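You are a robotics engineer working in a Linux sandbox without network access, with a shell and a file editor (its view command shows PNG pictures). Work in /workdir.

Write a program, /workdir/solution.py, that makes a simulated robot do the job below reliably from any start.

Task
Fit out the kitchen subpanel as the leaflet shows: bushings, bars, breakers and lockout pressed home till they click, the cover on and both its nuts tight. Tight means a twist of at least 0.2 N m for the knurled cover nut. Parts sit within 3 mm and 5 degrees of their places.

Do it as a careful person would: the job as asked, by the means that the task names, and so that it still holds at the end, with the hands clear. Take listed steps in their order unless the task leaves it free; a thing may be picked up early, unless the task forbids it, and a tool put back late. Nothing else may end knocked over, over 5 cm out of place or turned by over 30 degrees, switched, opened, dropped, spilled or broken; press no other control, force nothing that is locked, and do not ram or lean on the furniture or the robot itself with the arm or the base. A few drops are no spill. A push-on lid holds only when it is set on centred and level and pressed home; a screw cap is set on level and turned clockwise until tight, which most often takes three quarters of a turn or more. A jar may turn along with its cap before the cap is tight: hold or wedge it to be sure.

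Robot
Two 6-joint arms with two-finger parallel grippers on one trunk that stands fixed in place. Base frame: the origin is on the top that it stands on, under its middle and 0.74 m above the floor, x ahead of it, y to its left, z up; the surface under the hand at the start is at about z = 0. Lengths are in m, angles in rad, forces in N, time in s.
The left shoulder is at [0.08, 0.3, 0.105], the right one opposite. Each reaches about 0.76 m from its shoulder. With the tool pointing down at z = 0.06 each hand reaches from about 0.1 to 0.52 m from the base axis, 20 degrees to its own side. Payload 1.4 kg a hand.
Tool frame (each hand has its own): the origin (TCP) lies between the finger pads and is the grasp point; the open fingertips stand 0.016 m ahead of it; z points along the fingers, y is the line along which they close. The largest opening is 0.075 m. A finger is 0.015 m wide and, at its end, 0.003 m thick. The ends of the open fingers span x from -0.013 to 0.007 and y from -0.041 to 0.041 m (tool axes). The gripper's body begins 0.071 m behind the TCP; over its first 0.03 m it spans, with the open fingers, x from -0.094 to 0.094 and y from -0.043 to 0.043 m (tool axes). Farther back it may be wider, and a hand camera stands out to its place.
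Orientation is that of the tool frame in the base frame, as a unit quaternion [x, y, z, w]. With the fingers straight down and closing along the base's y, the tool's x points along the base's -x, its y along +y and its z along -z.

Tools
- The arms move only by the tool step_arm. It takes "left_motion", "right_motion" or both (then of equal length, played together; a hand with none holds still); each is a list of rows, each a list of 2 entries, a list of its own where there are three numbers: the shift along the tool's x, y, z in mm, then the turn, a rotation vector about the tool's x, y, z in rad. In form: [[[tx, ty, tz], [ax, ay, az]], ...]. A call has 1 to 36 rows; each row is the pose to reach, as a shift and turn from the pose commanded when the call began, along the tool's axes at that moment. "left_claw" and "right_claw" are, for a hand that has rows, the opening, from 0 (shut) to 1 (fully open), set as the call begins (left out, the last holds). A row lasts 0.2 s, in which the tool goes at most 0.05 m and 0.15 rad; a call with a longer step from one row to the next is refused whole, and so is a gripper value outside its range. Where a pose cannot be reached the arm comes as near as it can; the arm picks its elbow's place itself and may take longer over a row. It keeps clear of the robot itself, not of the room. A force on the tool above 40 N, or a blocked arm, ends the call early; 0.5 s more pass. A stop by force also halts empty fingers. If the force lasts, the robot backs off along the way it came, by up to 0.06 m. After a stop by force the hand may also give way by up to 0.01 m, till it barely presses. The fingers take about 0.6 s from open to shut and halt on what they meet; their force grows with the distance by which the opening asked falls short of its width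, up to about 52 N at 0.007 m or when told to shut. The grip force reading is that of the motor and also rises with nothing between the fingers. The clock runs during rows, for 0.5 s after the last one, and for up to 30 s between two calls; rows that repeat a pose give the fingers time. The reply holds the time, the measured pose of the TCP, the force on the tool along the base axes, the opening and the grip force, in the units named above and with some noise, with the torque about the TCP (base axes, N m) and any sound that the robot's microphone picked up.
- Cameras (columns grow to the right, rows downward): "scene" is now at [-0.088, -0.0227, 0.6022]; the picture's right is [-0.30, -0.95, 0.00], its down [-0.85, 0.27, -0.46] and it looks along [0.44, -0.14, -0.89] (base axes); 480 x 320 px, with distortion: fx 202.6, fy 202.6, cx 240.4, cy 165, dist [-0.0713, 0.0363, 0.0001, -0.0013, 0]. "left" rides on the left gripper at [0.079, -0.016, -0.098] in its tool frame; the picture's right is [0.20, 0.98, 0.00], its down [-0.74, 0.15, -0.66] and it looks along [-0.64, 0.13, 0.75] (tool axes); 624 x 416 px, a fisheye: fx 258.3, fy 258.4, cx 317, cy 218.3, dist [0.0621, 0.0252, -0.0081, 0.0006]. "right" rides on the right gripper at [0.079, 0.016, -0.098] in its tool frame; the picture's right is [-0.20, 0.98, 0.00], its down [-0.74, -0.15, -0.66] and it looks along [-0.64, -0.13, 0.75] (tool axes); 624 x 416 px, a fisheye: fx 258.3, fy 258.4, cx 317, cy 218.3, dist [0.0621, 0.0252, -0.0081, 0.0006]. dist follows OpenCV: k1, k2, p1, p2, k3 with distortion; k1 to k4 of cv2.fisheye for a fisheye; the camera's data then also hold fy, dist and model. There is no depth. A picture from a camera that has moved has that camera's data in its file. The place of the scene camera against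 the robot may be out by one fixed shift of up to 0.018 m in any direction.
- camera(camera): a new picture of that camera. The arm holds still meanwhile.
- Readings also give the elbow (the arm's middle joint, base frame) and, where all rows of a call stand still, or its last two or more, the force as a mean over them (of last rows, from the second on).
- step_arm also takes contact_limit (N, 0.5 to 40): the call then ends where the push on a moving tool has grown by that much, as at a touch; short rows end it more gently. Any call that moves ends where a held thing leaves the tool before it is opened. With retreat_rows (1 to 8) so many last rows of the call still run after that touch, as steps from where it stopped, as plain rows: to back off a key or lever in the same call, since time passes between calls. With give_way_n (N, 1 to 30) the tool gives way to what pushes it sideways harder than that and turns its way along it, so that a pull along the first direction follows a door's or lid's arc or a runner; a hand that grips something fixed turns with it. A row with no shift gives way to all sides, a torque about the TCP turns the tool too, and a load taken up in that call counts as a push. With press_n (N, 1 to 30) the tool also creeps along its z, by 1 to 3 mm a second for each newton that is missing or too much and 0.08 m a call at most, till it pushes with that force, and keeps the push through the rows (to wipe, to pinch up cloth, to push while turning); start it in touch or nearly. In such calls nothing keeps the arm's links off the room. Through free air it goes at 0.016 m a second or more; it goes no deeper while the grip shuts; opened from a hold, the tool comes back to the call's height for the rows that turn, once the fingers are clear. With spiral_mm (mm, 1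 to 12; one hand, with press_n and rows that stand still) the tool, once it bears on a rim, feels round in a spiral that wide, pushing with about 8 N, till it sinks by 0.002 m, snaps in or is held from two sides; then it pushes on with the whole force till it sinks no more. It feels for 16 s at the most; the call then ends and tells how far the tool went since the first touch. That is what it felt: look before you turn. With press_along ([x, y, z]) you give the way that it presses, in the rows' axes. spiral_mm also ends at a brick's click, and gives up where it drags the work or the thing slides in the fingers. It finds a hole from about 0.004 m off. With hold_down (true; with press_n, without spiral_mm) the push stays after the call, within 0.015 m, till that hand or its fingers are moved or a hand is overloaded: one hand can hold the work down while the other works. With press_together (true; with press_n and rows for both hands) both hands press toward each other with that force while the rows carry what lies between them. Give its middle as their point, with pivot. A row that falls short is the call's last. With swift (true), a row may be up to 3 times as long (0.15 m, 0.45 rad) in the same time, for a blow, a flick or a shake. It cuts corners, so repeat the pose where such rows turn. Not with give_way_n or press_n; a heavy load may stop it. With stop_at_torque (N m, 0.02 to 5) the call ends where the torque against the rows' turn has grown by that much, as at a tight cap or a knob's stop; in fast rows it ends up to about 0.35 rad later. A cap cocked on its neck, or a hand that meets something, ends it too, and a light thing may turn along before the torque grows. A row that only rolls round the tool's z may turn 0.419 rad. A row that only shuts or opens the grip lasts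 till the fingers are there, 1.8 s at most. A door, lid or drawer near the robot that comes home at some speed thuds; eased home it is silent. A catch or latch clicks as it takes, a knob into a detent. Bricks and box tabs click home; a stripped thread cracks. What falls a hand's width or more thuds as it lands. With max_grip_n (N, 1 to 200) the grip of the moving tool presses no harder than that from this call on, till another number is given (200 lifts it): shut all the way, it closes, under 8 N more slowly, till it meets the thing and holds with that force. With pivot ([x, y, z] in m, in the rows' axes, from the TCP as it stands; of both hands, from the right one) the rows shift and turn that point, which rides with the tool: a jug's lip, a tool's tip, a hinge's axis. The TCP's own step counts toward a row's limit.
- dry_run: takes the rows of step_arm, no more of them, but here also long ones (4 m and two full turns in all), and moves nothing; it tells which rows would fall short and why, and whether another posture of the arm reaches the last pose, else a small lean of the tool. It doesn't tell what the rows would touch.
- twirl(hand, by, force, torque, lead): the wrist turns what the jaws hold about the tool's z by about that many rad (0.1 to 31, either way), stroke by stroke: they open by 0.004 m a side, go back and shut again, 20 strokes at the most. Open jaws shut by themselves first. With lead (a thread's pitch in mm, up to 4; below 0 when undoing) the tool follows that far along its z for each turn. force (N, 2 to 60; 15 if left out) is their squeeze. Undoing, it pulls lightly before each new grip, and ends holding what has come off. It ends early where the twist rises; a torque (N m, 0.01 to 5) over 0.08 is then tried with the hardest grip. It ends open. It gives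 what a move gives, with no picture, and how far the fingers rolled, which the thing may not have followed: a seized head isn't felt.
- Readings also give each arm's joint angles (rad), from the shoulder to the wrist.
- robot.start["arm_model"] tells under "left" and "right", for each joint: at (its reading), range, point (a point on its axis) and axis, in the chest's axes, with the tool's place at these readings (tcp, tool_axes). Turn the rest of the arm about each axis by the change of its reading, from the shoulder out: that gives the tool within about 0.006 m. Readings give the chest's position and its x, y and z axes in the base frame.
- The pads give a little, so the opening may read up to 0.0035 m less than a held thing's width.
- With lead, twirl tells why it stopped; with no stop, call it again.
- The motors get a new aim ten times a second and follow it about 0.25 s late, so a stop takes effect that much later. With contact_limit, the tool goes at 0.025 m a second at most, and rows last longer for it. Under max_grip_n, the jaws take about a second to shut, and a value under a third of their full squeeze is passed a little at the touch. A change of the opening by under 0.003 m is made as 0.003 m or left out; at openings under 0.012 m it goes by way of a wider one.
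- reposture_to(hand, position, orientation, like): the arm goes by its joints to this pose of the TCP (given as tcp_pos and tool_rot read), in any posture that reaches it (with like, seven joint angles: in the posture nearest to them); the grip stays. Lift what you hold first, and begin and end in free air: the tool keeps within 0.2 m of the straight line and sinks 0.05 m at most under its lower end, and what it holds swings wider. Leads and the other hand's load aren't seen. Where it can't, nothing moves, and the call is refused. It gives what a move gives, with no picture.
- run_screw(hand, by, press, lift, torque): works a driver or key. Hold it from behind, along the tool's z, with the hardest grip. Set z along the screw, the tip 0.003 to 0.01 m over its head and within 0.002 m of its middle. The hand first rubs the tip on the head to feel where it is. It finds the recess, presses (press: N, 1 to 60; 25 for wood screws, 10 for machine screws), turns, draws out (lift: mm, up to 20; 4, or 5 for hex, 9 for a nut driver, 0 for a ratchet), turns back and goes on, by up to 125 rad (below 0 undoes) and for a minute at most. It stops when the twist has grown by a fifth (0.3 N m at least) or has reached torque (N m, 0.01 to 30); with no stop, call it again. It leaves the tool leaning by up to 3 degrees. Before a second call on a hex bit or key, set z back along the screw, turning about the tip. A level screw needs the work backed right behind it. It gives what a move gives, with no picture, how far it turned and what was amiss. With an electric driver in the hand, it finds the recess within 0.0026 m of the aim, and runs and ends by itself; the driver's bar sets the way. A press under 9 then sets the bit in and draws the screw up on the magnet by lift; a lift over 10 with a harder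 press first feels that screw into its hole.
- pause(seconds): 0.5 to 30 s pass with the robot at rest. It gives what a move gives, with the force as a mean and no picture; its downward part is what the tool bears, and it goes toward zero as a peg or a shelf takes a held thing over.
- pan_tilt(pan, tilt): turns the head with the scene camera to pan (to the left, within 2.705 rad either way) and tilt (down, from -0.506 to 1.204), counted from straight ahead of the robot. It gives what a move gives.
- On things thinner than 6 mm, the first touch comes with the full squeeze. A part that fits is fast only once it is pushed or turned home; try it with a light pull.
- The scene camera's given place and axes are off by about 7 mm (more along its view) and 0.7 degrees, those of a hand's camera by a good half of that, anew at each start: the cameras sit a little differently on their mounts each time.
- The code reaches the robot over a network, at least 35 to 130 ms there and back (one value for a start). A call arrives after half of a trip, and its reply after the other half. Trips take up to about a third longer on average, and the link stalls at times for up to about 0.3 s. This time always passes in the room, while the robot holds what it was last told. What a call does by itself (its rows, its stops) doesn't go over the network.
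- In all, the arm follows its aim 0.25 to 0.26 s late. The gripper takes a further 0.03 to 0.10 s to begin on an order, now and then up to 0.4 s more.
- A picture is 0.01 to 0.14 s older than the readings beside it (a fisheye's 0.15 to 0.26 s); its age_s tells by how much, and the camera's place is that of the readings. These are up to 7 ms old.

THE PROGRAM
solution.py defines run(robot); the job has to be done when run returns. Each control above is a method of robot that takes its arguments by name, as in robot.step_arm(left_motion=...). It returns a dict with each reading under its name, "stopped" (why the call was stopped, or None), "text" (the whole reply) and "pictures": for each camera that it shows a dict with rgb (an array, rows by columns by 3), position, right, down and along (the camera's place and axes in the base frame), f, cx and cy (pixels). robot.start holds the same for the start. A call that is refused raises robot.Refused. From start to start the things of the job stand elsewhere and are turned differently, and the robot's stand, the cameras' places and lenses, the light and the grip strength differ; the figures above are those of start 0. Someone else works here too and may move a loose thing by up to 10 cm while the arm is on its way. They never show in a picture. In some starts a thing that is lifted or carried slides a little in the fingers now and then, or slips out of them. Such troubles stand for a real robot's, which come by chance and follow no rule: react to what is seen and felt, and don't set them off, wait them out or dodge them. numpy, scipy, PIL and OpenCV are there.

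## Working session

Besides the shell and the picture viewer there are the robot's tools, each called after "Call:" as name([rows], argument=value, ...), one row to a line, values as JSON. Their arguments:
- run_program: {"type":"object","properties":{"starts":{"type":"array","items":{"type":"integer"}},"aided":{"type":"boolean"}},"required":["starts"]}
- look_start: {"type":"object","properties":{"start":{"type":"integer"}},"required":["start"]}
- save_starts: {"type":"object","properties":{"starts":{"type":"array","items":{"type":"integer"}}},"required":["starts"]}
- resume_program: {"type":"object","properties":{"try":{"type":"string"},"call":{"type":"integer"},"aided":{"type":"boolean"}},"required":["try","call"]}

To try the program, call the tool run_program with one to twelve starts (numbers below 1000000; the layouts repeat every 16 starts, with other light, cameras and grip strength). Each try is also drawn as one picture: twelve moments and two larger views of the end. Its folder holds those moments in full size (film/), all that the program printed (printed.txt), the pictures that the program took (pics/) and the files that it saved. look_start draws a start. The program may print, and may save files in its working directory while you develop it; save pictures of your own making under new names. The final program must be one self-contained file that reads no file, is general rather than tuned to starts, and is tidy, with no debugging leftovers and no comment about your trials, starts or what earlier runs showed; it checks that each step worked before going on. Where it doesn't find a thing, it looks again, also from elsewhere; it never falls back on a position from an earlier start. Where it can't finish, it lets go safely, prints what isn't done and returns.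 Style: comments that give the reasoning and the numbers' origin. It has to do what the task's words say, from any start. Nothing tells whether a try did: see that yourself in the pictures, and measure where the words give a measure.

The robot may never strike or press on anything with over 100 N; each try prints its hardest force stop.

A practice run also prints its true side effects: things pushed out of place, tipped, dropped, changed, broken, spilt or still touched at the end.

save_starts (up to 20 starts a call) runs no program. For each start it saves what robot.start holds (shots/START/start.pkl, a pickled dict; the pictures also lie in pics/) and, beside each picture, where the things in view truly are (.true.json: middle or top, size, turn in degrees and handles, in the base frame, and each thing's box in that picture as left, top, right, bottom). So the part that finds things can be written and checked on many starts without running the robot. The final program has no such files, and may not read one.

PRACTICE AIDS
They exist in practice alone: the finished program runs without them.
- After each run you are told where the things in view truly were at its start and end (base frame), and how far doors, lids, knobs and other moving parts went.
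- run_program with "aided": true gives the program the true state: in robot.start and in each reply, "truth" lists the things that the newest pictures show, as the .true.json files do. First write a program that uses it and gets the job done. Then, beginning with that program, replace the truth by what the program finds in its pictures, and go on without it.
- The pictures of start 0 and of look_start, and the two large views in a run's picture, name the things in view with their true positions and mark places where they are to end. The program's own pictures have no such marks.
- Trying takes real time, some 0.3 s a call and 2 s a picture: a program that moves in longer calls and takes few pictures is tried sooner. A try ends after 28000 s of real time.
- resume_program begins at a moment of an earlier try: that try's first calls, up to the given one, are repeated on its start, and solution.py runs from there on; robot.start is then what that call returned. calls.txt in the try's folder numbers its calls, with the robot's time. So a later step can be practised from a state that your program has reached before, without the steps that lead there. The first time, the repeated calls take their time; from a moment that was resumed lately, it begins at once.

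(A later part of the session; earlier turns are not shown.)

```bash
cd /workdir; cat src/j_job.py | sed -n 360,700p
```

```text
THREAD = 6 * MM     # a nut that is set on its stud stands this far above the cover; a turn takes it down 1 mm


class Job(Handler):
    def cost_of_fitting(self, step):
        """For the right hand: a function from a grasp to the cost of fitting the part with it."""
        known, places = {}, same_places(step.kind, self.world.box.T @ step.seat)

        def cost(grasp):
            hold = grasp.hold if MARKS[step.kind].period else flat(0, 0, -facing(grasp.hold)) @ grasp.hold
            key = (grasp.grip, tuple(hold.round(4).ravel()))
            if key not in known:  # a pinch is only for turning a part over, and a nut is turned about the tool's z
                known[key] = np.inf if not grasp.grip.yaws or step.kind == "nut" and hold[2, 2] > -0.999 else best_place(
                    self.right, step.kind, hold, grasp.grip, places, self.obstacles(self.right), step.stops[-1])[0]
            # A bar's tipping is watched while it is pressed, and that hardly shows beside fingers that lean far.
            return known[key] + 3 * max(0, math.acos(min(1, -hold[2, 2])) - 0.35) * (step.kind in BARS)
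        return cost

    def fetch(self, step):
        """Gets a part for this step into the right hand, by way of a nearer spot if need be."""
        world, then = self.world, self.cost_of_fitting(step)
        ways = [(self.right, then), (self.right, ferrying), (self.left, ferrying)]
        looked = False
        for _ in range(6):
            if not world.of_kind(step.kind):
                self.seek(step.kind)
            # One that has come to lie in the box would be in the way of the others.
            parts = [part for part in world.of_kind(step.kind) if world.in_box(part)] or world.of_kind(step.kind)
            if not parts:
                raise Trouble(f"no {step.kind} is to be seen")
            plans = [(grasp.cost, part, arm, after) for part in parts for arm, after in ways
                     if (grasp := best_grasp(arm, part, self.obstacles(arm, part), after))]
            if plans:
                _, part, arm, after = min(plans, key=lambda plan: plan[0])
                self.pick(arm, part, after)
                if after is then:
                    return
                part = self.set_down(arm, then)
                if not part.tipped:
                    return self.pick(self.right, part, then)
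                continue
            self.last_seen = parts[0].middle
            if not looked:  # a few mm may make the difference
                for part in parts:
                    self.look_aside(part)
                looked = True
                continue
            rakes = [(arm, part, plan) for part in parts for arm in self.arms
                     if part.kind in LOW_PARTS and (plan := self.plan_rake(arm, part))]
            if not rakes:
                break
            self.rake(*min(rakes, key=lambda rake: rake[2].cost))
        world.loose = [part for part in world.loose if part.kind != step.kind]  # they may have been seen wrongly
        raise Trouble(f"no {step.kind} is within reach")

    def see_bar_end(self, seat):
        """Against the bench, the steps at a bar's end may have been taken for one another.  Over the black rail they can't be."""
        arm = self.right
        over = pose(apply(self.world.box.T, (20 * MM, 0, RAIL_FLOOR * MM)), seat[:3, :3])
        if (goal := above(arm, over @ inv(arm.held.T), 30 * MM, arm.held.T[:3, 3])) is None:
            return
        self.go(arm, goal)
        self.see_held(arm, view := arm.look())
        if abs(along := view.bar_shift(arm.held.at(arm.T @ arm.held.T))) > 1.2 * MM:  # less is this measure's own scatter
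            shift = pose((0, along, 0))
            arm.held.T, arm.as_gripped = arm.held.T @ shift, (arm.as_gripped[0] @ shift, arm.as_gripped[1])

    def align(self, step):
        """Brings the held part to just above its seat.  One picture shows both it and the box, so
        what is left of the calibration's error drops out.  Returns where the seat seems to be."""
        arm, world = self.right, self.world
        dev_tag("align")  #DEV
        places = same_places(step.kind, world.box.T @ step.seat)
        cost, seat = best_place(arm, step.kind, inv(arm.held.T), arm.grasp.grip, places, self.obstacles(arm), step.stops[-1], 0.3)
        if cost == np.inf:
            raise Trouble(f"the {step.kind} can't be fitted as it is held")
        if step.kind in BARS:
            self.see_bar_end(seat)
        in_box, height = inv(world.box.T) @ seat, step.stops[0]
        self.go(arm, above(arm, seat @ inv(arm.held.T), height, arm.held.T[:3, 3]))
        for stop in step.stops:
            if stop != height:
                arm.free_move(climb(arm, seat @ inv(arm.held.T), height, stop, arm.held.T[:3, 3], 0.3))
                height = stop
            for _ in range(3):
                view = arm.look()
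                if not self.see_held(arm, view):
                    raise Trouble(f"the {step.kind} isn't seen in the fingers")
                box = world.see_box(arm, view, [arm.held.at(arm.T @ arm.held.T)])
                if box is None:
                    raise Trouble("the box isn't seen")
                seat, foot = box @ in_box, arm.held.T[:3, 3]
                off = twist_to(raised(seat, stop), arm.T @ arm.held.T)
                dev_print("  align", step.kind, round(stop / MM), (off * TW).round(1))  #DEV
                goal = above(arm, seat @ inv(arm.held.T), stop, foot)
                if goal is None:
                    raise Trouble(f"the {step.kind}'s seat is out of reach as it is held")
                arm.settle(arm.calibration.tool(goal), foot, 0.5 * MM)
                if norm(off[:2]) < (2.5 if stop == step.stops[-1] else 5) * MM:
                    break
        return seat

    def hop(self, step, place):
        """Lifts the part off a rim and brings it over another place: the wrist is too soft to slide it there."""
        arm, stop = self.right, step.stops[-1]
        height = twist_to(place, arm.T @ arm.held.T)[2]
        if height > stop - 0.5 * MM:
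            raise Trouble(f"the {step.kind} meets something too soon")
        arm.look()  #DEV
        T = raised(place @ inv(arm.held.T), max(stop, height + 3.5 * MM))
        arm.line(raised(arm.T, max(stop - height, 3.5 * MM)), rest=0)
        arm.line(T, rest=0)
        arm.settle(T, arm.held.T[:3, 3], 0.5 * MM)

    def lower_into(self, step, seat):
        """Lowers the part till it bears on something, and if that is a rim, tries a little to the side.  Returns where
        the seat is found to be.  Every rim is 7.5 mm or more above the seat, or 5 mm above the start of a nut's thread."""
        arm, place = self.right, seat
        dev_tag("press")  #DEV
        for peck in PECKS @ flat(0, 0, facing(arm.T))[:3, :2].T:
            arm.touch(5, step.stops[-1] + 4 * MM, -seat[:3, 2])
            if step.kind == "main":  # held by its sides, it tips between the pads if one end is on the rail's lip
                self.see_held(arm, arm.look())
            off = twist_to(seat, arm.T @ arm.held.T)
            dev_print("  lowered", "(0, 0)" if place is seat else tuple((twist_to(seat, place)[:2] / MM).round(1).tolist()), (off * TW).round(1), arm.force)  #DEV
            if arm.snapped or off[2] < (THREAD + 2.5 * MM if step.kind == "nut" else 5 * MM) and norm(off[3:5]) < 2.2 * DEG:
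                return place
            self.hop(step, place := shifted(seat, peck))
        raise Trouble(f"the {step.kind} doesn't go in")

    def press_bar_in(self, step, seat):
        """A holder takes its bar from only 1 mm off, and the bar's height tells too little, so it is held till its catch is heard.
        With one end on the rim it tips between the pads.  Then it is tried toward its low end, half as far after going past."""
        arm, place, stride = self.right, seat, 0.0
        dev_tag("press")  #DEV

        def bear(force, most=0.0):
            arm.touch(force, most, -seat[:3, 2])
            if not arm.snapped:
                self.see_held(arm, arm.look())
            dev_print("  lowered", "(0, 0)" if place is seat else tuple((twist_to(seat, place)[:2] / MM).round(1).tolist()), (twist_to(seat, arm.T @ arm.held.T) * TW).round(1), arm.force)  #DEV
            return twist_to(seat, arm.T @ arm.held.T)

        for peck in PECKS @ flat(0, 0, facing(arm.T))[:3, :2].T:
            off = bear(10, step.stops[-1] + 4 * MM)
            if not arm.snapped and abs(off[3]) < 2.2 * DEG and off[2] < 8 * MM:  # as high as the rim
                self.press_till_it_snaps(seat)
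                off = bear(3)
            if arm.snapped:
                return
            if abs(off[3]) > 1.2 * DEG:
                stride = -np.sign(off[3]) * max(abs(stride or 1.8 * MM) / (1 + (stride * off[3] > 0)), 0.7 * MM)
            self.hop(step, place := place @ pose((0, stride, 0)) if abs(off[3]) > 1.2 * DEG else shifted(seat, peck))
        raise Trouble(f"the {step.kind} doesn't go in")

    def press_till_it_snaps(self, seat):
        """Pushes ever harder.  The controller's push ends at 30 N and a catch may need 45 N, so the
        last of it comes from aiming deeper, which the robot's own force stop bounds."""
        arm, down = self.right, -seat[:3, 2]
        for force in (14, 21, 30):
            if not arm.snapped:
                arm.press(force, arm.still(1.4), down)
                dev_print("  press", force, ((arm.T[:3, 3] - seat[:3, 3]) * 1000).round(1), arm.force, round(arm.opening / MM, 1))  #DEV
        for _ in range(3):
            if arm.snapped or arm.nudge(2 * MM * down):
                break
            dev_print("  nudge", ((arm.T[:3, 3] - seat[:3, 3]) * 1000).round(1), arm.force)  #DEV

    def press_from_above(self, step, seat):
        """With the fingertips on its top the part is free to find its own way down."""
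        arm, grip = self.right, PRESSES[step.kind]
        dev_tag("press top")  #DEV
        options = [(lean + awkwardness(arm, T, opening_for(grip, 0), self.obstacles(arm), 12 * MM), T) for yaw in grip.yaws
                   for lean in (0, 0.15, 0.3) for T in [seat @ grasp_of(grip, yaw * DEG, lean, 0).hold]]
        cost, T = min(options, key=lambda option: option[0])
        if cost == np.inf:
            raise Trouble(f"the fingers don't get at the {step.kind}'s top")
        self.go(arm, above(arm, T, 25 * MM), opening_for(grip, 0))
        arm.free_move(climb(arm, T, 25 * MM, 9 * MM, pace=0.3), rest=0)
        arm.settle(raised(T, 9 * MM), TIPS)
        arm.touch(5, 12 * MM)
        dev_print("  on top", (arm.T[:3, 3] - T[:3, 3]).round(4) * 1000, arm.force)  #DEV
        self.press_till_it_snaps(seat)
        arm.touch(3)
        self.back_off(arm, arm.opening)

    def tighten(self, seat):
        """Turns the nut clockwise, stroke by stroke, till it twice running resists with 0.33 N m: well over
        the 0.2 N m asked.  Under a 40 N grip the fingers would ride over the knurl at 0.7 N m."""
        arm = self.right
        dev_tag("tighten")  #DEV
        foot, opening = arm.held.T[:3, 3], opening_for(arm.grasp.grip, 7)
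        first = arm.T
        axis = flat(*apply(first, foot)[:2])
        middle = facing(first) - arm.q[5]  # the way the hand faces in the middle of its roll
        # After the first stroke the fingertips stay 5.5 mm above the cover, and the nut sinks between them.
        later = seat[2, 3] + 5.5 * MM - tips_height(first, opening)

        def at(turn, rise):
            return raised(axis @ flat(0, 0, middle + turn - facing(first)) @ inv(axis) @ first, rise)

        def rows(a, b, rises, step):
            n = 2 + int(abs(b - a) / step)
            return [arm.solve(at(*pair)) for pair in np.linspace((a, rises[0]), (b, rises[1]), n)[1:]] + [arm.solve(at(b, rises[1]))]

        arm.bias, rises, stops = np.zeros(6), (-1 * MM, -2 * MM), 0
        for _ in range(18):  # the thread's six turns take ten strokes
            began = wrap(facing(arm.T) - middle)
            stopped = arm.play(rows(began, -STROKE / 2, rises, 0.06 if stops else 0.135), stop_at_torque=0.33)
            ended = wrap(facing(arm.T) - middle)
            dev_print("  stroke", round(began, 2), round(ended, 2), (apply(inv(seat) @ arm.T, foot) * 1000).round(1), arm.force, arm.reply["right_torque"], round(arm.opening / MM, 1))  #DEV
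            if stopped and "torque" not in stopped:
                break
            stops = stops + 1 if stopped else 0
            if stops > 1 and began - ended < 0.7:
                return True
            if not stopped or ended < 0.8 - STROKE / 2:
                rises = (later + 0.6 * MM, later - 0.6 * MM)
                arm.grip(opening, 0.6)
                arm.play(rows(ended, STROKE / 2, (rises[1], rises[0]), 0.35), swift=True)
                arm.settle(at(STROKE / 2, rises[0]), foot, 1.5 * MM)
                arm.grip(0.0, 1.0, max_grip_n=40)
                if not holds(arm, arm.grasp.grip):
                    break
        return False

    def see_seated(self, step):
        """The part as it is seen at its seat, or None; and where the seat seems to be."""
        dev_tag("check")  #DEV
        arm, world = self.right, self.world
        seat = world.box.T @ step.seat
        for turn in (None, 0, 60, -60):
            if turn is not None:
                goal = vantage(arm, seat[:3, 3], yaw_of(seat) + turn * DEG, 0.2, self.obstacles(arm) + [Thing(step.kind, seat)])
                if goal is None:
                    continue
                self.go(arm, goal)
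            view = arm.look()
            box = world.see_box(arm, view, [Thing(step.kind, world.box.T @ step.seat)])
            if box is not None:
                seat = box @ step.seat
                fit = view.fit(Thing(step.kind, seat), [world.box.at(box)], spread_of(3, 4, 2, 3), (8, 5, 3, 2))
                dev_print("  check", round(fit.share, 2), fit.count, (twist_to(seat, fit.T) * TW).round(1))  #DEV
                if fit.share > 0.5 and fit.count >= FEW:
                    return Thing(step.kind, fit.T), seat
        return None, seat

    def fit_part(self, step):
        arm, world = self.right, self.world
        if not arm.held:
            self.fetch(step)
        arm.snapped, seat = False, self.align(step)
        dev_checkpoint("aligned")  #DEV
        if step.kind in BARS:
            self.press_bar_in(step, seat)
        elif step.kind == "nut":
            fast = self.tighten(self.lower_into(step, seat))
        else:
            seat = self.lower_into(step, seat)
            if step.kind in PRESSES:
                self.press_till_it_snaps(seat)
            arm.touch(3, down=-seat[:3, 2])
        self.back_off(arm, opening_for(arm.grasp.grip, RELEASE))
        part, seat = self.see_seated(step)
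        if step.kind in PRESSES and part and not arm.snapped:
            self.press_from_above(step, seat)
            part, seat = self.see_seated(step)
        off = twist_to(seat, part.T) if part else np.full(6, np.inf)
        in_place = norm(off[:2]) < 3.5 * MM and off[2] < 6 * MM and norm(off[3:5]) < 5 * DEG
        if not (arm.snapped if step.kind in PRESSES else in_place and (step.kind != "nut" or fast)):
            if part:
                part.unsure = True
                world.loose.append(part)
            self.last_seen = seat[:3, 3]
            raise Trouble(f"the {step.kind} isn't home")
        dev_print("  DONE", step.kind, "in place", int(in_place))  #DEV
        world.add_to_box(step)
        arm.calibration.refit(world.box.T)

    def recover(self, step, keep):
        """After a trouble: gets the hand up, and empty unless it may keep the part for another try."""
        arm, self.world.upset = self.out, True
        dev_tag("recover")  #DEV
        arm.look()  #DEV
        if arm.held and holds(arm, arm.grasp.grip):
            part = arm.held.at(arm.T @ arm.held.T)
            arm.free_move(climb(arm, arm.T, 0, max(10 * MM, CARRY - part.foot), arm.held.middle))
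            if not keep or arm is not self.right or not arm.grasp.grip.yaws:
                self.set_down(arm, self.cost_of_fitting(step))
            return
        slipped = arm.held
        self.back_off(arm, max(arm.opening, 20 * MM) + 4 * MM)
        self.world.update(arm.look())
        if slipped:  # till it is found it may be in the way of anything
            self.last_seen = arm.T[:3, 3]
            self.seek(slipped.kind)

    def do(self, step):
        """After a trouble the same hold gets a second try; then the part is set down and taken anew."""
        for attempt in range(ATTEMPTS):
            try:
                if attempt:
                    dev_checkpoint("trouble")  #DEV
                    self.recover(step, keep=attempt % 2 == 1)
                return self.fit_part(step)
            except MISHAPS as trouble:
                dev_trouble(trouble)  #DEV
                why = trouble
        raise Trouble(why)

    def finish(self, step):
        """Sets down what is still held, and takes the hands clear."""
        for _ in range(3):
            try:
                if step:
                    self.recover(step, keep=False)
                return self.go(self.out, self.parked(self.out))
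            except MISHAPS as trouble:
                dev_trouble(trouble)  #DEV
                print(f"The {self.out.side} arm didn't get clear: {trouble}.")


def run(robot):
    job, step = Job(robot), None
    try:
        job.get_ready()
        for step in STEPS:
            job.do(step)
        step = None
        print("All parts are in, the cover is on, both nuts are tight and the lockout is on.")
    except MISHAPS as trouble:
        left = STEPS[len(job.world.fitted):]
        print(f"Stopped, as {trouble}.  Not fitted: {', '.join(step.kind for step in left)}.")
    if job.out:
        job.finish(step)
```

```bash
cd /workdir; ls runs/043_start257 | head; cat dev/show.py; sed -n 25,62p runs/043_start257/calls.txt | cut -c1-200
```

```text
calls.txt
ckpt_106.pkl
ckpt_143.pkl
ckpt_58.pkl
dev.txt
film
film.png
log.pkl
mov.pkl
pics
import sys,cv2,numpy as np,pickle
# show.py log out cols scale crop(x0,y0,x1,y1 in upright picture) idx...
log=pickle.load(open(sys.argv[1],'rb')); out=sys.argv[2]; cols=int(sys.argv[3]); sc=float(sys.argv[4]); x0,y0,x1,y1=map(int,sys.argv[5].split(','))
ims=[]
for i in map(int,sys.argv[6:]):
    e=log[i]; im=e['pic']['rgb'][...,::-1]
    if e['pic']['model']=='fisheye': im=im[::-1,::-1]
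    im=cv2.resize(im[y0:y1,x0:x1],None,fx=sc,fy=sc,interpolation=cv2.INTER_CUBIC if sc>1 else cv2.INTER_AREA)
    cv2.putText(im,f"{i} {e['name']}",(4,14),0,0.5,(0,255,255),1); ims.append(im)
h=max(i.shape[0] for i in ims); w=max(i.shape[1] for i in ims)
ims=[cv2.copyMakeBorder(i,0,h-i.shape[0],0,w-i.shape[1],0) for i in ims]
while len(ims)%cols: ims.append(np.zeros_like(ims[0]))
cv2.imwrite(out,np.vstack([np.hstack(ims[i:i+cols]) for i in range(0,len(ims),cols)]))
25 62.5 s step_arm
26 64.8 s step_arm
27 64.8 s camera
28 67.9 s step_arm
29 67.9 s camera
30 72.2 s step_arm
31 72.3 s camera
32 77.2 s step_arm
33 77.3 s camera
34 81.5 s step_arm
35 81.6 s camera
36 85.9 s step_arm
37 86.0 s camera
38 88.9 s step_arm
39 89.0 s camera
40 95.3 s step_arm
41 95.3 s camera
42 98.9 s step_arm
43 98.9 s camera
44 101.8 s step_arm
45 101.8 s camera
46 106.4 s step_arm
47 106.4 s camera
48 108.2 s step_arm
49 109.6 s step_arm
50 110.6 s step_arm
51 111.3 s step_arm
52 112.1 s step_arm
53 112.9 s step_arm
54 113.6 s step_arm
55 114.4 s step_arm
56 116.8 s step_arm
57 118.9 s step_arm
58 120.9 s step_arm
59 121.0 s camera
60 123.2 s step_arm
61 124.7 s step_arm
62 124.8 s camera
```

```bash
cd /workdir; python dev/show.py runs/043_start257/log.pkl tmp/a.png 2 1.1 0,0,624,416 12 21 22 23; cat src/e_arm.py
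```

```text
# ----------------------------------------------------------------------------
# Moving an arm.  All poses here are true poses; the calibration turns them into readings.
# ----------------------------------------------------------------------------

class Trouble(Exception):
    """A step didn't go as planned.  The job looks again and retries."""


def ramp(rows):
    """Fractions of a way that would take `rows` rows at full speed, begun and ended gently."""
    for n in itertools.count(1):
        steps = np.minimum(np.minimum(np.arange(n), np.arange(n)[::-1]) + 0.7, 2.5) / 2.5
        if steps.sum() >= rows:
            return np.cumsum(steps) / steps.sum()


class Arm:
    ROW_SHIFT, ROW_TURN = 0.04, 0.13  # a little under what one row may do
    STIFFNESS = 3500.0                # N/m, as measured by pressing on the bench

    def __init__(self, robot, side):
        self.robot, self.side, start = robot, side, robot.start
        self.chain = Chain(start["arm_model"][side], np.array(start["chest position"]))
        self.snapped = False  # whether the part at work was last heard to snap home, not to pop out
        self.take(start)
        self.aim = self.reading  # the pose last commanded, from which rows are counted
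        self.calibration = Calibration(self.chain, inv(self.reading) @ camera_place(start["pictures"][side]))
        self.bias = np.zeros(6)  # added to the joints' aims against their friction
        self.held = self.grasp = None  # the thing in the fingers, in tool axes, and how it was taken
        self.as_gripped = None         # its pose and its edges at the moment of the grip
        self.aim_guessed = False

    def take(self, reply):
        turn = Rotation.from_quat(reply[self.side + "_tool_rot"]).as_matrix()
        self.reading = pose(reply[self.side + "_tcp_pos"], turn)
        self.q = self.chain.solve(self.reading)
        self.opening, self.force = reply[self.side + "_width"], np.array(reply[self.side + "_force"])
        self.reply = reply
        self.listen(reply)

    def listen(self, reply):
        for sound in re.findall("snap|click|pop", " ".join(re.findall("^heard.*", reply.get("text", ""), re.M))):
            self.snapped = sound != "pop"

    @property
    def T(self):
        return self.calibration.tool(self.q)

    def solve(self, T):
        return self.calibration.solve(T)

    def slack(self, T):
        return self.chain.slack(self.solve(T))

    def own_room(self, q, opening):
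        """The hand's room by its own arm: as the controller reckons it from the readings, and as it truly is."""
        read = self.chain.own_room(q, opening)
        return read if read > 0.03 else min(read, self.chain.own_room(self.chain.solve(self.calibration.tool(q)), opening))

    def look(self):
        reply = self.robot.camera(camera=self.side)
        self.listen(reply)
        if "heard" in reply["text"]: dev_print("  note camera", reply["text"])  #DEV
        pic = reply["pictures"][self.side]
        view = self.view_of(pic)
        dev_picture(self, pic, view)  #DEV
        return view

    def view_of(self, pic, q=None):
        """The picture as taken from here, or as it would be with the joints at q and the fingers open."""
        T, opening = (self.T, self.opening) if q is None else (self.calibration.tool(q), FULL_OPENING)
        view = View(pic, T @ self.calibration.camera())
        for points in finger_points(opening, SEEN_SKIN) + [np.vstack([SLIDE + (0.01, 0, 0.018), SLIDE - (0, 0, 0.04)])]:
            view.hide(apply(T, points))
        return view

    def find_fingers(self, view):
        """Measures how the camera sits by the dark outline of the empty fingers."""
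        P, D = finger_outline(self.opening)
        view = copy.copy(view)
        view.place = self.calibration.given_camera

        def outline(T):
            normals = view.normals(apply(T, P), D @ T[:3, :3].T)[1]
            return P, normals, np.tile((0.7, 0.0, 0.0), (len(P), 1)), np.ones(len(P))

        fits = [view.adjust(pose(np.array(shift) * MM), spread_of(6, 6, 0.4, 0.4), outline, (16, 10, 6, 4, 2, 2))
                for shift in ((0, 0, 0), (5, 0, 0), (-5, 0, 0), (0, 5, 0), (0, -5, 0))]
        return view, max(fits, key=lambda fit: fit.share)

    def play(self, joints, opening=None, **options):
        """Runs through rows of joint angles.  Returns why it was stopped, or None."""
        if min(map(self.chain.slack, joints)) < min(-0.1, self.chain.slack(self.chain.solve(self.aim)) - 0.05):
            raise Trouble("the way is out of reach")
        poses, most = [self.aim], np.array([0.048, 0.145]) * (3 if options.get("swift") else 1)
        for T in map(self.chain.tool, joints):  # a step that is too long for one row is cut up
            last = poses[-1]
            n = math.ceil(max(1, *np.linalg.norm(twist_to(last, T).reshape(2, 3), axis=1) / most))
            poses += [blend(last, T, (k + 1) / n) for k in range(n)]
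        for first in range(1, len(poses), 36):
            twists = [twist_to(self.aim, T) for T in poses[first:first + 36]]
            arguments = {self.side + "_motion": [[list(t[:3] / MM), list(t[3:])] for t in twists], **options}
            if opening is not None:
                arguments[self.side + "_claw"] = float(np.clip(opening / FULL_OPENING, 0, 1))
            try:
                self.take(self.robot.step_arm(**arguments))
            except self.robot.Refused as why:
                raise Trouble(f"a move was refused: {why}")
            self.aim = poses[first + len(twists) - 1]
            dev_move(self, arguments)  #DEV
            if self.reply["stopped"] or "out of reach" in self.reply["text"]:
                self.aim, self.bias, self.aim_guessed = self.reading, np.zeros(6), False
                return self.reply["stopped"] or "out of reach"
        return None

    def rows_through(self, waypoints, pace=1.0):
        """Rows from the present aim through joint angles, slowing at each."""
        rows, a = [], self.chain.solve(self.aim)
        for b in waypoints:
            poses = [self.chain.tool(q) for q in np.linspace(a, b, 7)]
            steps = np.array([twist_to(A, B) for A, B in zip(poses, poses[1:])]) * 6
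            shift, turn = np.linalg.norm(steps[:, :3], axis=1).max(), np.linalg.norm(steps[:, 3:], axis=1).max()
            rows += [a + f * (b - a) for f in ramp(max(shift / self.ROW_SHIFT / pace, turn / self.ROW_TURN))]
            a = b
        return rows

    def rows_to(self, T, pace=0.4):
        """Rows along the straight line to a pose."""
        start = self.calibration.tool(self.chain.solve(self.aim) - self.bias)
        way = twist_to(start, T)
        rows = max(norm(way[:3]) / self.ROW_SHIFT / pace, norm(way[3:]) / self.ROW_TURN)
        return [self.solve(blend(start, T, f)) + self.bias for f in ramp(rows)]

    def free_move(self, rows, opening=None, rest=1):
        """A move that should touch nothing.  If it is stopped, the arm goes back the way it came.
        Close to its own body the controller may leave it a few mm short, which does no harm."""
        way = np.array([self.q] + rows)
        stopped = self.play(rows + rows[-1:] * rest, opening)
        if stopped and "left the tool" in stopped:  # it may lie on the way back
            raise Trouble(f"the {self.held.kind} has slipped out")
        if stopped and (stopped != "out of reach" or norm(twist_to(self.chain.tool(rows[-1]), self.reading)[:3]) > 10 * MM):
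            self.play(list(way[np.abs(way - self.q).max(1).argmin()::-1]))
            raise Trouble(f"the {self.side} arm was stopped: {stopped}")
        # The commanded turn is known, and with it the wrist's lag.  The other joints lag by under 9 mm in free air.
        q = self.chain.solve(pose(self.reading[:3, 3], self.aim[:3, :3]))
        aim = pose(self.chain.tool(np.r_[self.q[:3], q[1:4].sum() - self.q[1:3].sum(), q[4:]])[:3, 3], self.aim[:3, :3])
        if self.aim_guessed or norm(twist_to(self.aim, aim)[:3]) > 9 * MM and norm(self.force) < 15:
            self.aim, self.aim_guessed = aim, False

    def follow(self, waypoints, opening=None, pace=1.0):
        self.bias = np.zeros(6)
        self.free_move(self.rows_through(waypoints, pace), opening)

    def line(self, T, opening=None, pace=0.4, rest=1):
        self.free_move(self.rows_to(T, pace), opening, rest)

    def settle(self, T, point=(0, 0, 0), within=0.7 * MM):
        """Friction leaves the joints a few mrad short, so their aims are nudged until the given
        point of the tool stands where it should.  Height matters less than place.  A nudge ends
        anywhere within a mm or two, so the fewer are left, the less is asked."""
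        for k in range(6):
            off = (apply(T, point) - apply(self.T, point)) * (1, 1, 0.6)
            if norm(off) < within + k * 0.15 * MM and norm(twist_to(self.T, T)[3:]) < (0.7 + k * 0.15) * DEG:
                break
            self.bias = np.clip(self.bias + 0.8 * (self.solve(T) - self.q), -0.02, 0.02)
            self.line(T, rest=0)

    def still(self, seconds):
        return [self.chain.solve(self.aim)] * round(seconds / 0.2)

    def grip(self, opening, seconds=1.0, **options):
        """Opens or shuts the fingers where the hand stands."""
        return self.play(self.still(seconds), opening, **options)

    def press(self, force, rows, down=-UP, **options):
        """Plays the rows while the tool creeps along `down` till it pushes with that force."""
        along = self.chain.tool(rows[0])[:3, :3].T @ down
        if not self.play(rows, press_n=force, press_along=list(along), **options):
            # The creep stays in the commanded pose, by an amount that isn't told.
            sunk = (self.reading[:3, 3] - self.aim[:3, 3]) @ down + max(0, -self.force @ down) / self.STIFFNESS
            self.aim, self.aim_guessed = shifted(self.aim, down * sunk), True

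    def nudge(self, shift, **options):
        """Moves the aim, and with it the push if the tool is against something."""
        return self.play([self.chain.solve(shifted(self.aim, shift * f)) for f in (0.4, 0.8, 1, 1)], **options)

    def touch(self, force, most=0.0, down=-UP):
        """Lets the tool creep till it bears on something with that force, or has gone `most` and more.
        In free air it goes at least 1.5 mm a second for each newton."""
        first, seconds = self.reading[:3, 3] @ down, np.clip(most / MM / 3 / force + 0.6, 1.2, 3.0)
        while True:
            before = self.reading[:3, 3] @ down
            self.press(force, self.still(seconds), down)
            now = self.reading[:3, 3] @ down
            if now - before < 0.7 * MM * force * seconds or now - first > most:
                break
            seconds = 1.0
        # A stop at a touch makes the measured pose the commanded one.  That takes all strain off the
        # hand, so that it doesn't spring aside when it lets go.
        self.nudge(3 * MM * down, contact_limit=1)

    def spheres(self, q, hand):
        """The whole arm at the joint angles q, given the hand's spheres in tool axes."""
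        return np.vstack([placed(self.calibration.tool(q), hand), self.chain.spheres(q)])

    def hand(self, opening=None, held=None):
        """The hand's spheres, with those of a thing in it."""
        hand = hand_spheres(self.opening if opening is None else opening, self.calibration.camera())
        if held is None:
            return hand
        points = apply(held.T, held.shape.points[::2])
        return np.vstack([hand, np.c_[points, np.zeros(len(points))]])
```

View /workdir/tmp/a.png

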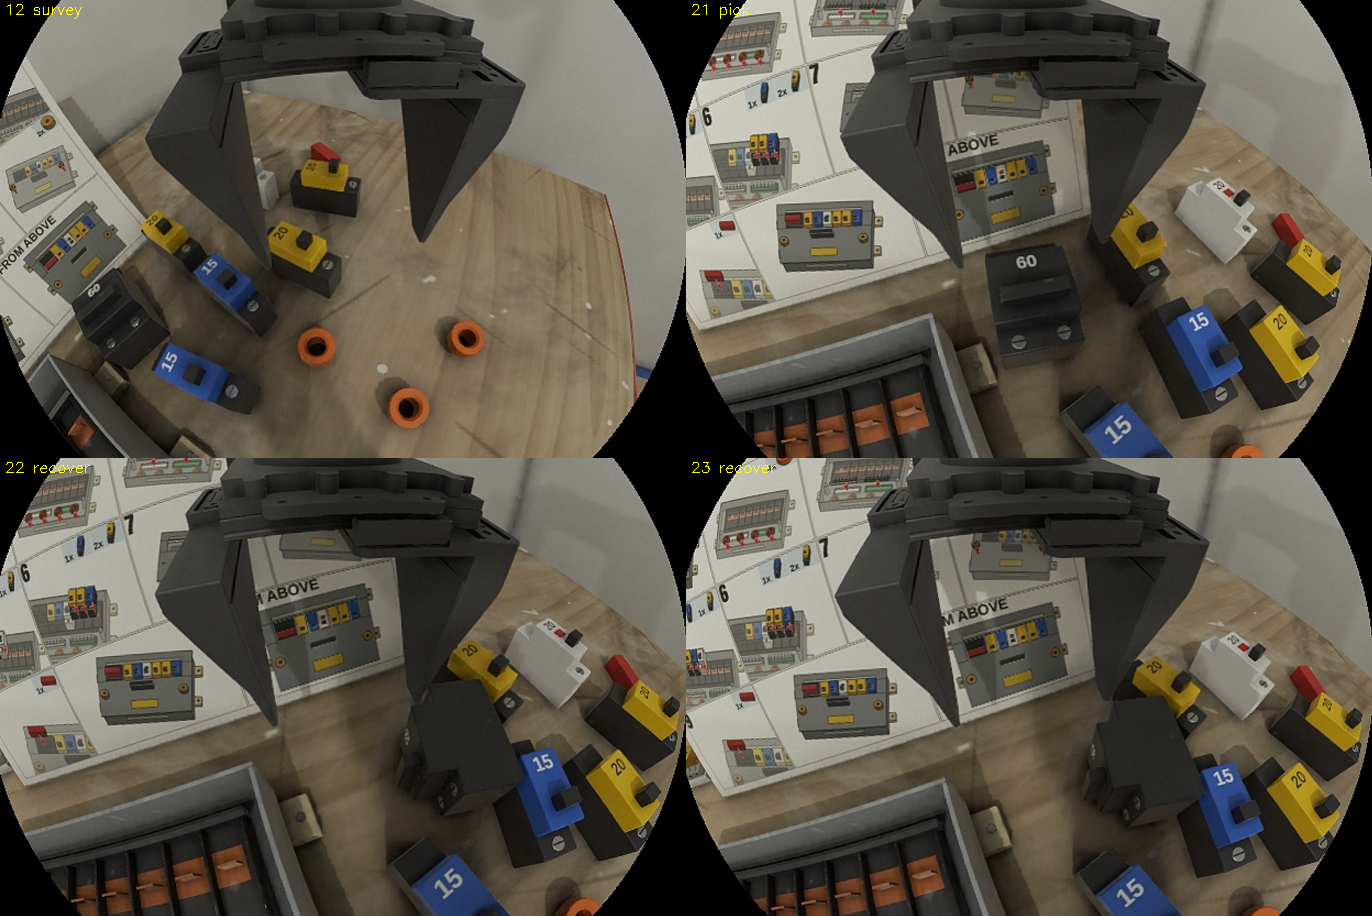

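```bash
cd /workdir; cat dev/mv.py; python dev/mv.py 043_start257 20 36 | cut -c1-220; cat dev/t122.py; cat dev/e17.py
```

```text
from lib import *
mov=pickle.load(open(f'/workdir/runs/{sys.argv[1]}/mov.pkl','rb'))
for i in range(int(sys.argv[2]),int(sys.argv[3])):
    m=mov[i]; s=m['side']; r=m['rep']
    print(i+1,m['tag'],s,f"{r['time']:.0f}",(m['T'][:3,3]*1000).round(1),'q',m['q'].round(2),'lag',((m['aim'][:3,3]-r[s+'_tcp_pos'])*1000).round(1),'F',r[s+'_force'],'w',round(r[s+'_width']*1000,1),{k.replace(s+'_',''):(round(v,2) if isinstance(v,float) else v) for k,v in m['args'].items() if k!='press_along'},(r['stopped'] or '')[30:70])
21 survey right 89 [ 100.7 -145.1  147.5] q [ 1.06  2.   -1.83 -0.09  0.03 -0.8 ] lag [-1.8 -0.7  0.7] F [2.4, 0.8, 1.5] w 75.0 {'motion': 10, 'claw': 1.0} 
22 survey right 95 [ 475.2 -569.5  131.7] q [-0.63  1.   -0.88  0.36  0.02 -0.82] lag [ 1.3 -0.7 -0.1] F [4.3, -2.6, 2.0] w 75.0 {'motion': 26, 'claw': 1.0} 
23 survey right 99 [ 153.7 -662.8  139.1] q [-1.3   1.15 -1.01  0.04  0.02 -0.09] lag [-2.2  2.2  0.8] F [1.9, -4.4, 1.9] w 75.0 {'motion': 13, 'claw': 1.0} 
24 survey right 102 [ 109.8 -417.1  144.6] q [-1.18  2.01 -1.85 -0.1   0.02 -0.21] lag [-1.3  0.5  0.7] F [0.3, -1.7, 1.1] w 75.0 {'motion': 10, 'claw': 1.0} 
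25 pick right 106 [ 426.5 -394.8  109.9] q [-0.26  0.92 -0.78 -0.16  0.03  0.05] lag [ 0.2  0.3 -2.3] F [1.0, -1.2, 1.2] w 69.1 {'motion': 14, 'claw': 0.91} 
26 pick right 108 [ 424.8 -395.7   75.3] q [-0.26  0.93 -0.94 -0.02  0.03  0.05] lag [ 0.4 -0.1  0.7] F [7.4, -2.3, 1.1] w 69.1 {'motion': 4, 'claw': 0.91} 
27 pick right 110 [ 423.7 -396.3   69.5] q [-0.26  0.95 -0.99  0.02  0.03  0.05] lag [  1.5   0.5 -10.3] F [5.8, 1.1, 20.6] w 68.8 {'motion': 4} 
28 pick right 111 [ 422.3 -396.1   66.4] q [-0.26  0.94 -0.99  0.02  0.03  0.05] lag [  3.9   0.7 -15.6] F [4.1, 3.1, 29.7] w 68.5 {'motion': 2} 
29 pick right 111 [ 421.7 -395.9   63.2] q [-0.26  0.94 -1.    0.03  0.03  0.05] lag [  3.4   1.6 -15.6] F [5.7, 2.7, 29.8] w 68.8 {'motion': 1} 
30 pick right 112 [ 421.9 -395.7   63.3] q [-0.26  0.94 -1.    0.02  0.03  0.05] lag [  4.2   1.3 -14.9] F [1.2, 3.6, 28.3] w 68.8 {'motion': 1} 
31 pick right 113 [ 421.8 -395.9   63.7] q [-0.26  0.94 -1.    0.03  0.03  0.05] lag [  3.6   1.1 -15.8] F [5.4, 3.4, 29.8] w 68.8 {'motion': 1} 
32 pick right 114 [ 421.9 -396.    63.7] q [-0.26  0.94 -0.99  0.02  0.03  0.05] lag [  3.9   0.5 -15.4] F [1.8, 4.5, 27.7] w 68.8 {'motion': 1} 
33 pick right 114 [ 421.7 -396.2   63.3] q [-0.26  0.94 -1.    0.03  0.03  0.05] lag [  3.    0.6 -15.7] F [5.6, 4.0, 29.9] w 68.5 {'motion': 1} 
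34 pick right 117 [ 424.4 -391.4   49.9] q [-0.26  0.91 -1.01  0.05  0.07  0.07] lag [ 0.3 -4.3 -2.7] F [-0.6, 0.7, 3.2] w 0.0 {'motion': 5, 'max_grip_n': 200, 'claw': 0.0} 
35 pick right 119 [ 425.6 -392.6   48.3] q [-0.27  0.91 -1.01  0.06  0.07  0.06] lag [-1.  -3.1 -1.1] F [1.0, 0.4, 2.5] w 68.5 {'motion': 5, 'claw': 0.91} 
36 pick right 121 [ 426.5 -392.8   99.3] q [-0.27  0.92 -0.83 -0.13  0.09  0.07] lag [ 0.1 -0.1  1.5] F [5.2, -1.2, 1.8] w 68.8 {'motion': 7} 
from lib import *
# t122 run step idx... : crop round the seat: plain, with held (magenta) or seat (cyan) and box (green) drawn
log,arms,fitted=world_of(sys.argv[1],0); stp=STEPS[int(sys.argv[2])]; ims=[]; names=[]
for i in map(int,sys.argv[3:]):
    e=log[i]; v=view_from(arms,e); w=box_at(log,arms,fitted,i)
    held=[Thing(e['held'][0],e['T']@e['held'][1])] if e['held'] else []
    fit=v.fit(w.box,held or [Thing(stp.kind,w.box.T@stp.seat)],spread_of(6,6,1.5,1.5),(8,5,3,2,2)); box=w.box.at(fit.T)
    t=held[0] if held else Thing(stp.kind,box.T@stp.seat)
    uv=v.pixel(apply(t.T,t.shape.points)); c=(uv.min(0)+uv.max(0))/2; half=int(np.ptp(uv,axis=0).max()/2+35); sc=460/(2*half)
    for drawn in (0,1):
        im=cv2.getRectSubPix(v.rgb[...,::-1].copy(),(2*half,2*half),(float(c[0]),float(c[1]))); im=cv2.resize(im,None,fx=sc,fy=sc,interpolation=cv2.INTER_CUBIC); im=np.clip((np.maximum(im,0)/255.)**0.7*400,0,255).astype(np.uint8)
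        if drawn:
            for th,o,col in ((t,[box],(255,0,255) if held else (255,255,0)),(box,[t],(0,255,0))):
                for p in v.pixel(apply(th.T,v.outline(th,o)[0])): cv2.circle(im,tuple(((p-c+half)*sc-0.5).round().astype(int)),1,col,-1)
        ims.append(im[::-1,::-1]); names.append('%d %.2f'%(i,fit.share))
tile(ims,4,names=names)
import traceback
RESUME=None
ATTEMPTS=3
def run(robot):
    job=Job(Counting(robot)); _JOB[0]=job; job.dev_things=lambda: job.world.things()
    rng=np.random.default_rng(int(abs(robot.start['left_tcp_pos'][0]*1e5+robot.start['right_tcp_pos'][1]*1e6))%1000)
    low=job.lower_into
    def lower_into(step,seat):
        arm=job.right; e=[(-2.5,0),(2.5,0),(-3.5,0),(3.5,0),(-2,0),(0,2.3),(0,-2.3),(-2.5,1.5)][rng.integers(8)]; dev_print('XX seat error',e); seat=shifted(seat,np.r_[e,0]*MM)
        T=raised(seat@inv(arm.held.T),step.stops[-1]); arm.line(T,rest=0); arm.settle(T,arm.held.T[:3,3],0.5*MM)
        return low(step,seat)
    job.lower_into=lower_into
    try:
        job.get_ready()
        for k in (6,7):
            stp=STEPS[k]; dev_print('=====',k,stp.kind)
            try: job.do(stp)
            except MISHAPS as t:
                dev_print('GAVE UP',t if isinstance(t,Trouble) else traceback.format_exc()); break
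    except Exception: dev_print(traceback.format_exc())
    finally: dev_save(job.robot.start)
```

```bash
cd /workdir; cat dev/lib.py | head -80; ls runs/043_start257 runs/043_start257/pics | head -30; cat src/h_world.py
```

```text
import os,sys,pickle,json,glob,time
os.environ['OMP_NUM_THREADS']='1'; os.environ['OPENBLAS_NUM_THREADS']='1'
for _f in sorted(glob.glob('/workdir/src/*.py')): exec(compile(open(_f).read(),_f,'exec'))
np.set_printoptions(suppress=True,linewidth=190,precision=3)
TW=np.array([1000]*3+[1/DEG]*3)
NAME={'subpanel cover':'cover','cable bushing':'bushing','white neutral bar':'neutral','green ground bar':'ground','wide main breaker':'main','yellow topped breaker':'yellow','blue topped breaker':'blue','white topped breaker':'white','knurled cover nut':'nut'}
def start(s): return pickle.load(open(f'/workdir/shots/{s}/start.pkl','rb'))
def truth(s):
    th={}
    for c in ('scene','left','right'):
        for t in json.load(open(f'/workdir/shots/{s%16}/pics/000_{c}.true.json'))['things']:
            if t['name'] in NAME: th[(NAME[t['name']],tuple(t['centre']))]=t['yaw']+90
    return [Thing(k[0],flat(k[1][0],k[1][1],v*DEG)) for k,v in th.items()]
def draw(view,things,sc=2,gamma=0.75,pts=()):
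    im=cv2.resize(view.rgb[...,::-1],None,fx=sc,fy=sc,interpolation=cv2.INTER_CUBIC); im=np.clip((np.maximum(im,0)/255.)**gamma*270,0,255).astype(np.uint8)
    for t in things:
        P=view.outline(t,[o for o in things if o is not t])[0]
        for u in view.pixel(apply(t.T,P)): cv2.circle(im,tuple(((u+0.5)*sc-0.5).round().astype(int)),1 if sc>3 else 0,(255,0,255),-1)
    for u in pts: cv2.circle(im,tuple(((u+0.5)*sc-0.5).round().astype(int)),1 if sc>3 else 0,(0,255,255),-1)
    return np.ascontiguousarray(im[::-1,::-1] if view.lens.fisheye else im)
def tile(ims,cols,out='/workdir/tmp/a.png',names=None):
    ims=[np.ascontiguousarray(i) for i in ims]
    for i,n in zip(ims,names or []): cv2.putText(i,str(n),(4,14),0,0.5,(0,255,255),1)
    h=max(i.shape[0] for i in ims); w=max(i.shape[1] for i in ims)
    ims=[cv2.copyMakeBorder(i,0,h-i.shape[0],0,w-i.shape[1],0) for i in ims]
    while len(ims)%cols: ims.append(np.zeros_like(ims[0]))
    cv2.imwrite(out,np.vstack([np.hstack(ims[i:i+cols]) for i in range(0,len(ims),cols)]))
class FakeRobot:
    def __init__(self,st): self.start=st
def dev_picture(*a): pass
def dev_print(*a): print(*a)
def dev_tag(*a): pass
def dev_checkpoint(*a): pass
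def dev_move(*a): pass
def load(run):
    d=glob.glob(f'/workdir/runs/{run}')[0]
    return pickle.load(open(d+'/log.pkl','rb')),pickle.load(open(d+'/mov.pkl','rb')),pickle.load(open(d+'/start.pkl','rb'))
def view_from(arms,e,cal=None):
    a=arms[e['side']]; a.q=e['q']; a.opening=e['w']; a.calibration.values=e['cal'] if cal is None else cal
    return a.view_of(e['pic'])
def labelled():
    for e in pickle.load(open('/workdir/tmp/set.pkl','rb')):
        v=View(e['pic'],e['place']); v.free=e['free']
        loose=[]
        for k,T,sh in e['loose']:
            t=Thing(k,T); t.sh=sh; loose.append(t)
        yield e,v,[Thing(k,T) for k,T in e['fixed']],loose
def dev_candidate(*a): pass
def world_of(run,i):
    """the World at picture i: fitted steps are read from dev.txt"""
    import re
    log,mov,st=load(run); arms={k:Arm(FakeRobot(st),k) for k in ('left','right')}; return log,arms,fitted_at(run)
def fitted_at(run):
    import re
    out=[]; k=None
    for l in open(glob.glob(f'/workdir/runs/{run}')[0]+'/dev.txt'):
        if '=====' in l: k=int(l.split('=====')[1].split()[0])
        if 'DONE' in l: out.append((int(re.search(r' p(\d+)',l).group(1)),k))
    return out
def box_at(log,arms,fitted,i):
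    w=World(list(arms.values())); w.box=Thing('box',log[min(i,len(log)-1)]['things'][0][1])
    for p,k in fitted:
        if p<=i: w.add_to_box(STEPS[k])
    return w
def residual_picture(v,t,others,sc=3,gamma=0.6,reach=3):
    im=draw(v,[],sc,gamma)[::-1,::-1].copy(); P,N,step,w=v.outline(t,others); uv=v.pixel(apply(t.T,P)); off,cl=v.find_edges(uv,N,step,reach)
    for u,n,o,c in zip(uv,N,off,cl):
        p=tuple(((u+0.5)*sc-0.5).round().astype(int)); good=c>0.25 and abs(o)<0.9
        cv2.circle(im,p,1 if sc<5 else 2,(0,255,0) if good else (255,0,255) if c>0.25 else (0,0,255),-1)
        if c>0.25 and not good: cv2.line(im,p,tuple(((u+o*n+0.5)*sc-0.5).round().astype(int)),(255,255,0),1)
    return im[::-1,::-1].copy()
_BOXES={}
def box_shape(fitted):
    key=tuple(fitted)
    if key not in _BOXES:
        w=World([]); w.box=Thing('box',np.eye(4))
        for k in fitted: w.add_to_box(STEPS[k])
        _BOXES[key]=w.box.shape
    return _BOXES[key]
def set2():
runs/043_start257:
calls.txt
ckpt_106.pkl
ckpt_143.pkl
ckpt_58.pkl
dev.txt
film
film.png
log.pkl
mov.pkl
pics
printed.txt
solution.py
start.pkl

runs/043_start257/pics:
000_left.json
000_left.png
000_right.json
000_right.png
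000_scene.json
000_scene.png
004_right.json
004_right.png
007_right.json
007_right.png
010_right.json
010_right.png
014_left.json
014_left.png


# ----------------------------------------------------------------------------
# What is known about the bench.
# ----------------------------------------------------------------------------

NEAR = 0.42  # beyond this distance from a hand's camera a part is too few pixels to trust


def upright(T):
    return flat(T[0, 3], T[1, 3], yaw_of(T), T[2, 3])


class World:
    def __init__(self, arms):
        self.robot_parts = [Thing("mast", np.eye(4))] + [Thing("pedestal", pose(arm.chain.base)) for arm in arms]
        self.box = self.leaflet = None
        self.fitted, self.loose = [], []  # the steps done, and the parts that stand about
        self.upset = False                # something has gone wrong, so parts may have fallen

    def fixed(self):
        return [thing for thing in (self.box, self.leaflet) if thing] + self.robot_parts

    def things(self, but=None):
        return self.fixed() + [part for part in self.loose if part is not but]

    def of_kind(self, kind):
        return [part for part in self.loose if part.kind == kind]

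    def in_box(self, part):
        return (np.abs(apply(inv(self.box.T), part.middle)[:2]) < (0.09, 0.125)).all()

    def add_to_box(self, done):
        """From now on the part counts as a piece of the box."""
        self.fitted.append(done)
        solids = [s._replace(lo=s.lo + step.seat[:3, 3], hi=s.hi + step.seat[:3, 3])
                  for step in self.fitted for s in SHAPES[step.kind].solids]
        self.box = Thing("box", self.box.T, Shape(box_solids() + solids, 4 * MM))

    def missing(self, held=()):
        """The kinds of which fewer are known than the job still needs."""
        kinds = [step.kind for step in STEPS if not any(step is done for done in self.fitted)]
        # The gaudy kinds first: once known, they can't be taken for pale or dark ones.
        order = ("yellow", "blue", "bushing", "lockout", "ground", "cover", "white", "main", "neutral", "nut")
        return [kind for kind in order if len(self.of_kind(kind)) + held.count(kind) < kinds.count(kind)]

    def first_sight_of_box(self, view, turns):
        """The best fit of the box in a view whose camera may be centimetres and degrees off."""
        finder, best = Finder(view), Fit(None, None, 0.0, 0)
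        guesses = [g for patch in finder.patches("box", [], 3) for g in finder.poses_at("box", patch, [], turns)]
        mark = pose(np.array(MARKS["box"].middle) * MM)
        for _, T in sorted(guesses, key=lambda guess: -guess[0])[:3]:
            if not view.lens.fisheye:
                fits = [view.fit(Thing("box", T), [], spread_of(15, 2, 0.7, 5), (4, 3, 2, 2))]
            else:
                starts = [T @ mark @ pose(R=rot(np.array(tilt) * DEG)) @ inv(mark)
                          for tilt in ((0, 0, 0), (4, 0, 0), (-4, 0, 0), (0, 4, 0), (0, -4, 0))]
                fits = (view.fit(Thing("box", S), [], spread_of(20, 15, 5, 5), (16, 16, 12, 8, 5, 3, 2, 2)) for S in starts)
            for fit in fits:
                if fit.count > 150 and fit.share > best.share:
                    best = fit
                if best.share > 0.62:
                    return best
        return best if best.share > 0.5 else None

    def see_box(self, arm, view, held=()):
        """Where the box seems to be in this view, which also goes into the arm's calibration."""
        for reaches in ((8, 5, 3, 2, 2), (20, 14, 10, 6, 4, 2, 2)):
            fit = view.fit(self.box, self.things()[1:] + list(held), spread_of(6, 6, 1.5, 1.5), reaches)
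            dev_print("    box", round(fit.share, 2), fit.count, (twist_to(self.box.T, fit.T) * TW).round(1))  #DEV
            if fit.share > 0.5 and fit.count > 80:
                arm.calibration.note_box(arm.q, view, fit)
                return fit.T
        return None

    @staticmethod
    def note(part, finder, others):
        finder.face(part, others)
        part.T, part.seen_in = settled(part.kind, part.T), finder.view

    def update(self, view, held=()):
        """Refits the loose parts in view, forgets those that are gone and seeks those not known."""
        finder, eye, held = Finder(view, self.upset), view.place[:3, 3], list(held)
        if self.leaflet:
            fit = view.fit(self.leaflet, self.things()[:1] + self.loose, spread_of(8, 2, 0.3, 2), (8, 5, 3, 2))
            if fit.share > 0.5 and fit.count > 30 and norm(self.leaflet.middle - eye) < NEAR:
                self.leaflet.T = upright(fit.T)
        for part in sorted(self.loose, key=lambda part: norm(part.middle - eye)):
            distance, others = norm(part.middle - eye), self.things(part) + held
            if distance > NEAR or len(view.outline(part, others)[0]) < FEW + 4:
                continue
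            surety, fit = finder.refind(part, others)
            dev_print("    see", part.kind, round(surety, 2), round(fit.share, 2), fit.count, round(distance, 2), (twist_to(part.T, fit.T) * TW).round(1)) if surety < 0.08 else 0  #DEV
            if surety > 0:
                part.T = fit.T
                self.note(part, finder, others)
            if surety < -0.12 and fit.share < 0.55 or part.kind in BARS and overlap(part, self.of_kind("cover")):
                self.loose.remove(part)  # the cover's white strip can pass for a bar
        for kind in self.missing([thing.kind for thing in held]):
            for part in finder.search(kind, self.things() + held, NEAR):
                if kind in self.missing([thing.kind for thing in held]):
                    self.note(part, finder, self.things() + held)
                    part.unsure = self.upset
                    self.loose.append(part)
                    dev_print("    new", kind, part.T[:3, 3].round(3), round(yaw_of(part.T) / DEG), "up", part.T[2, :3].round(2), round(part.foot / MM, 1))  #DEV
```

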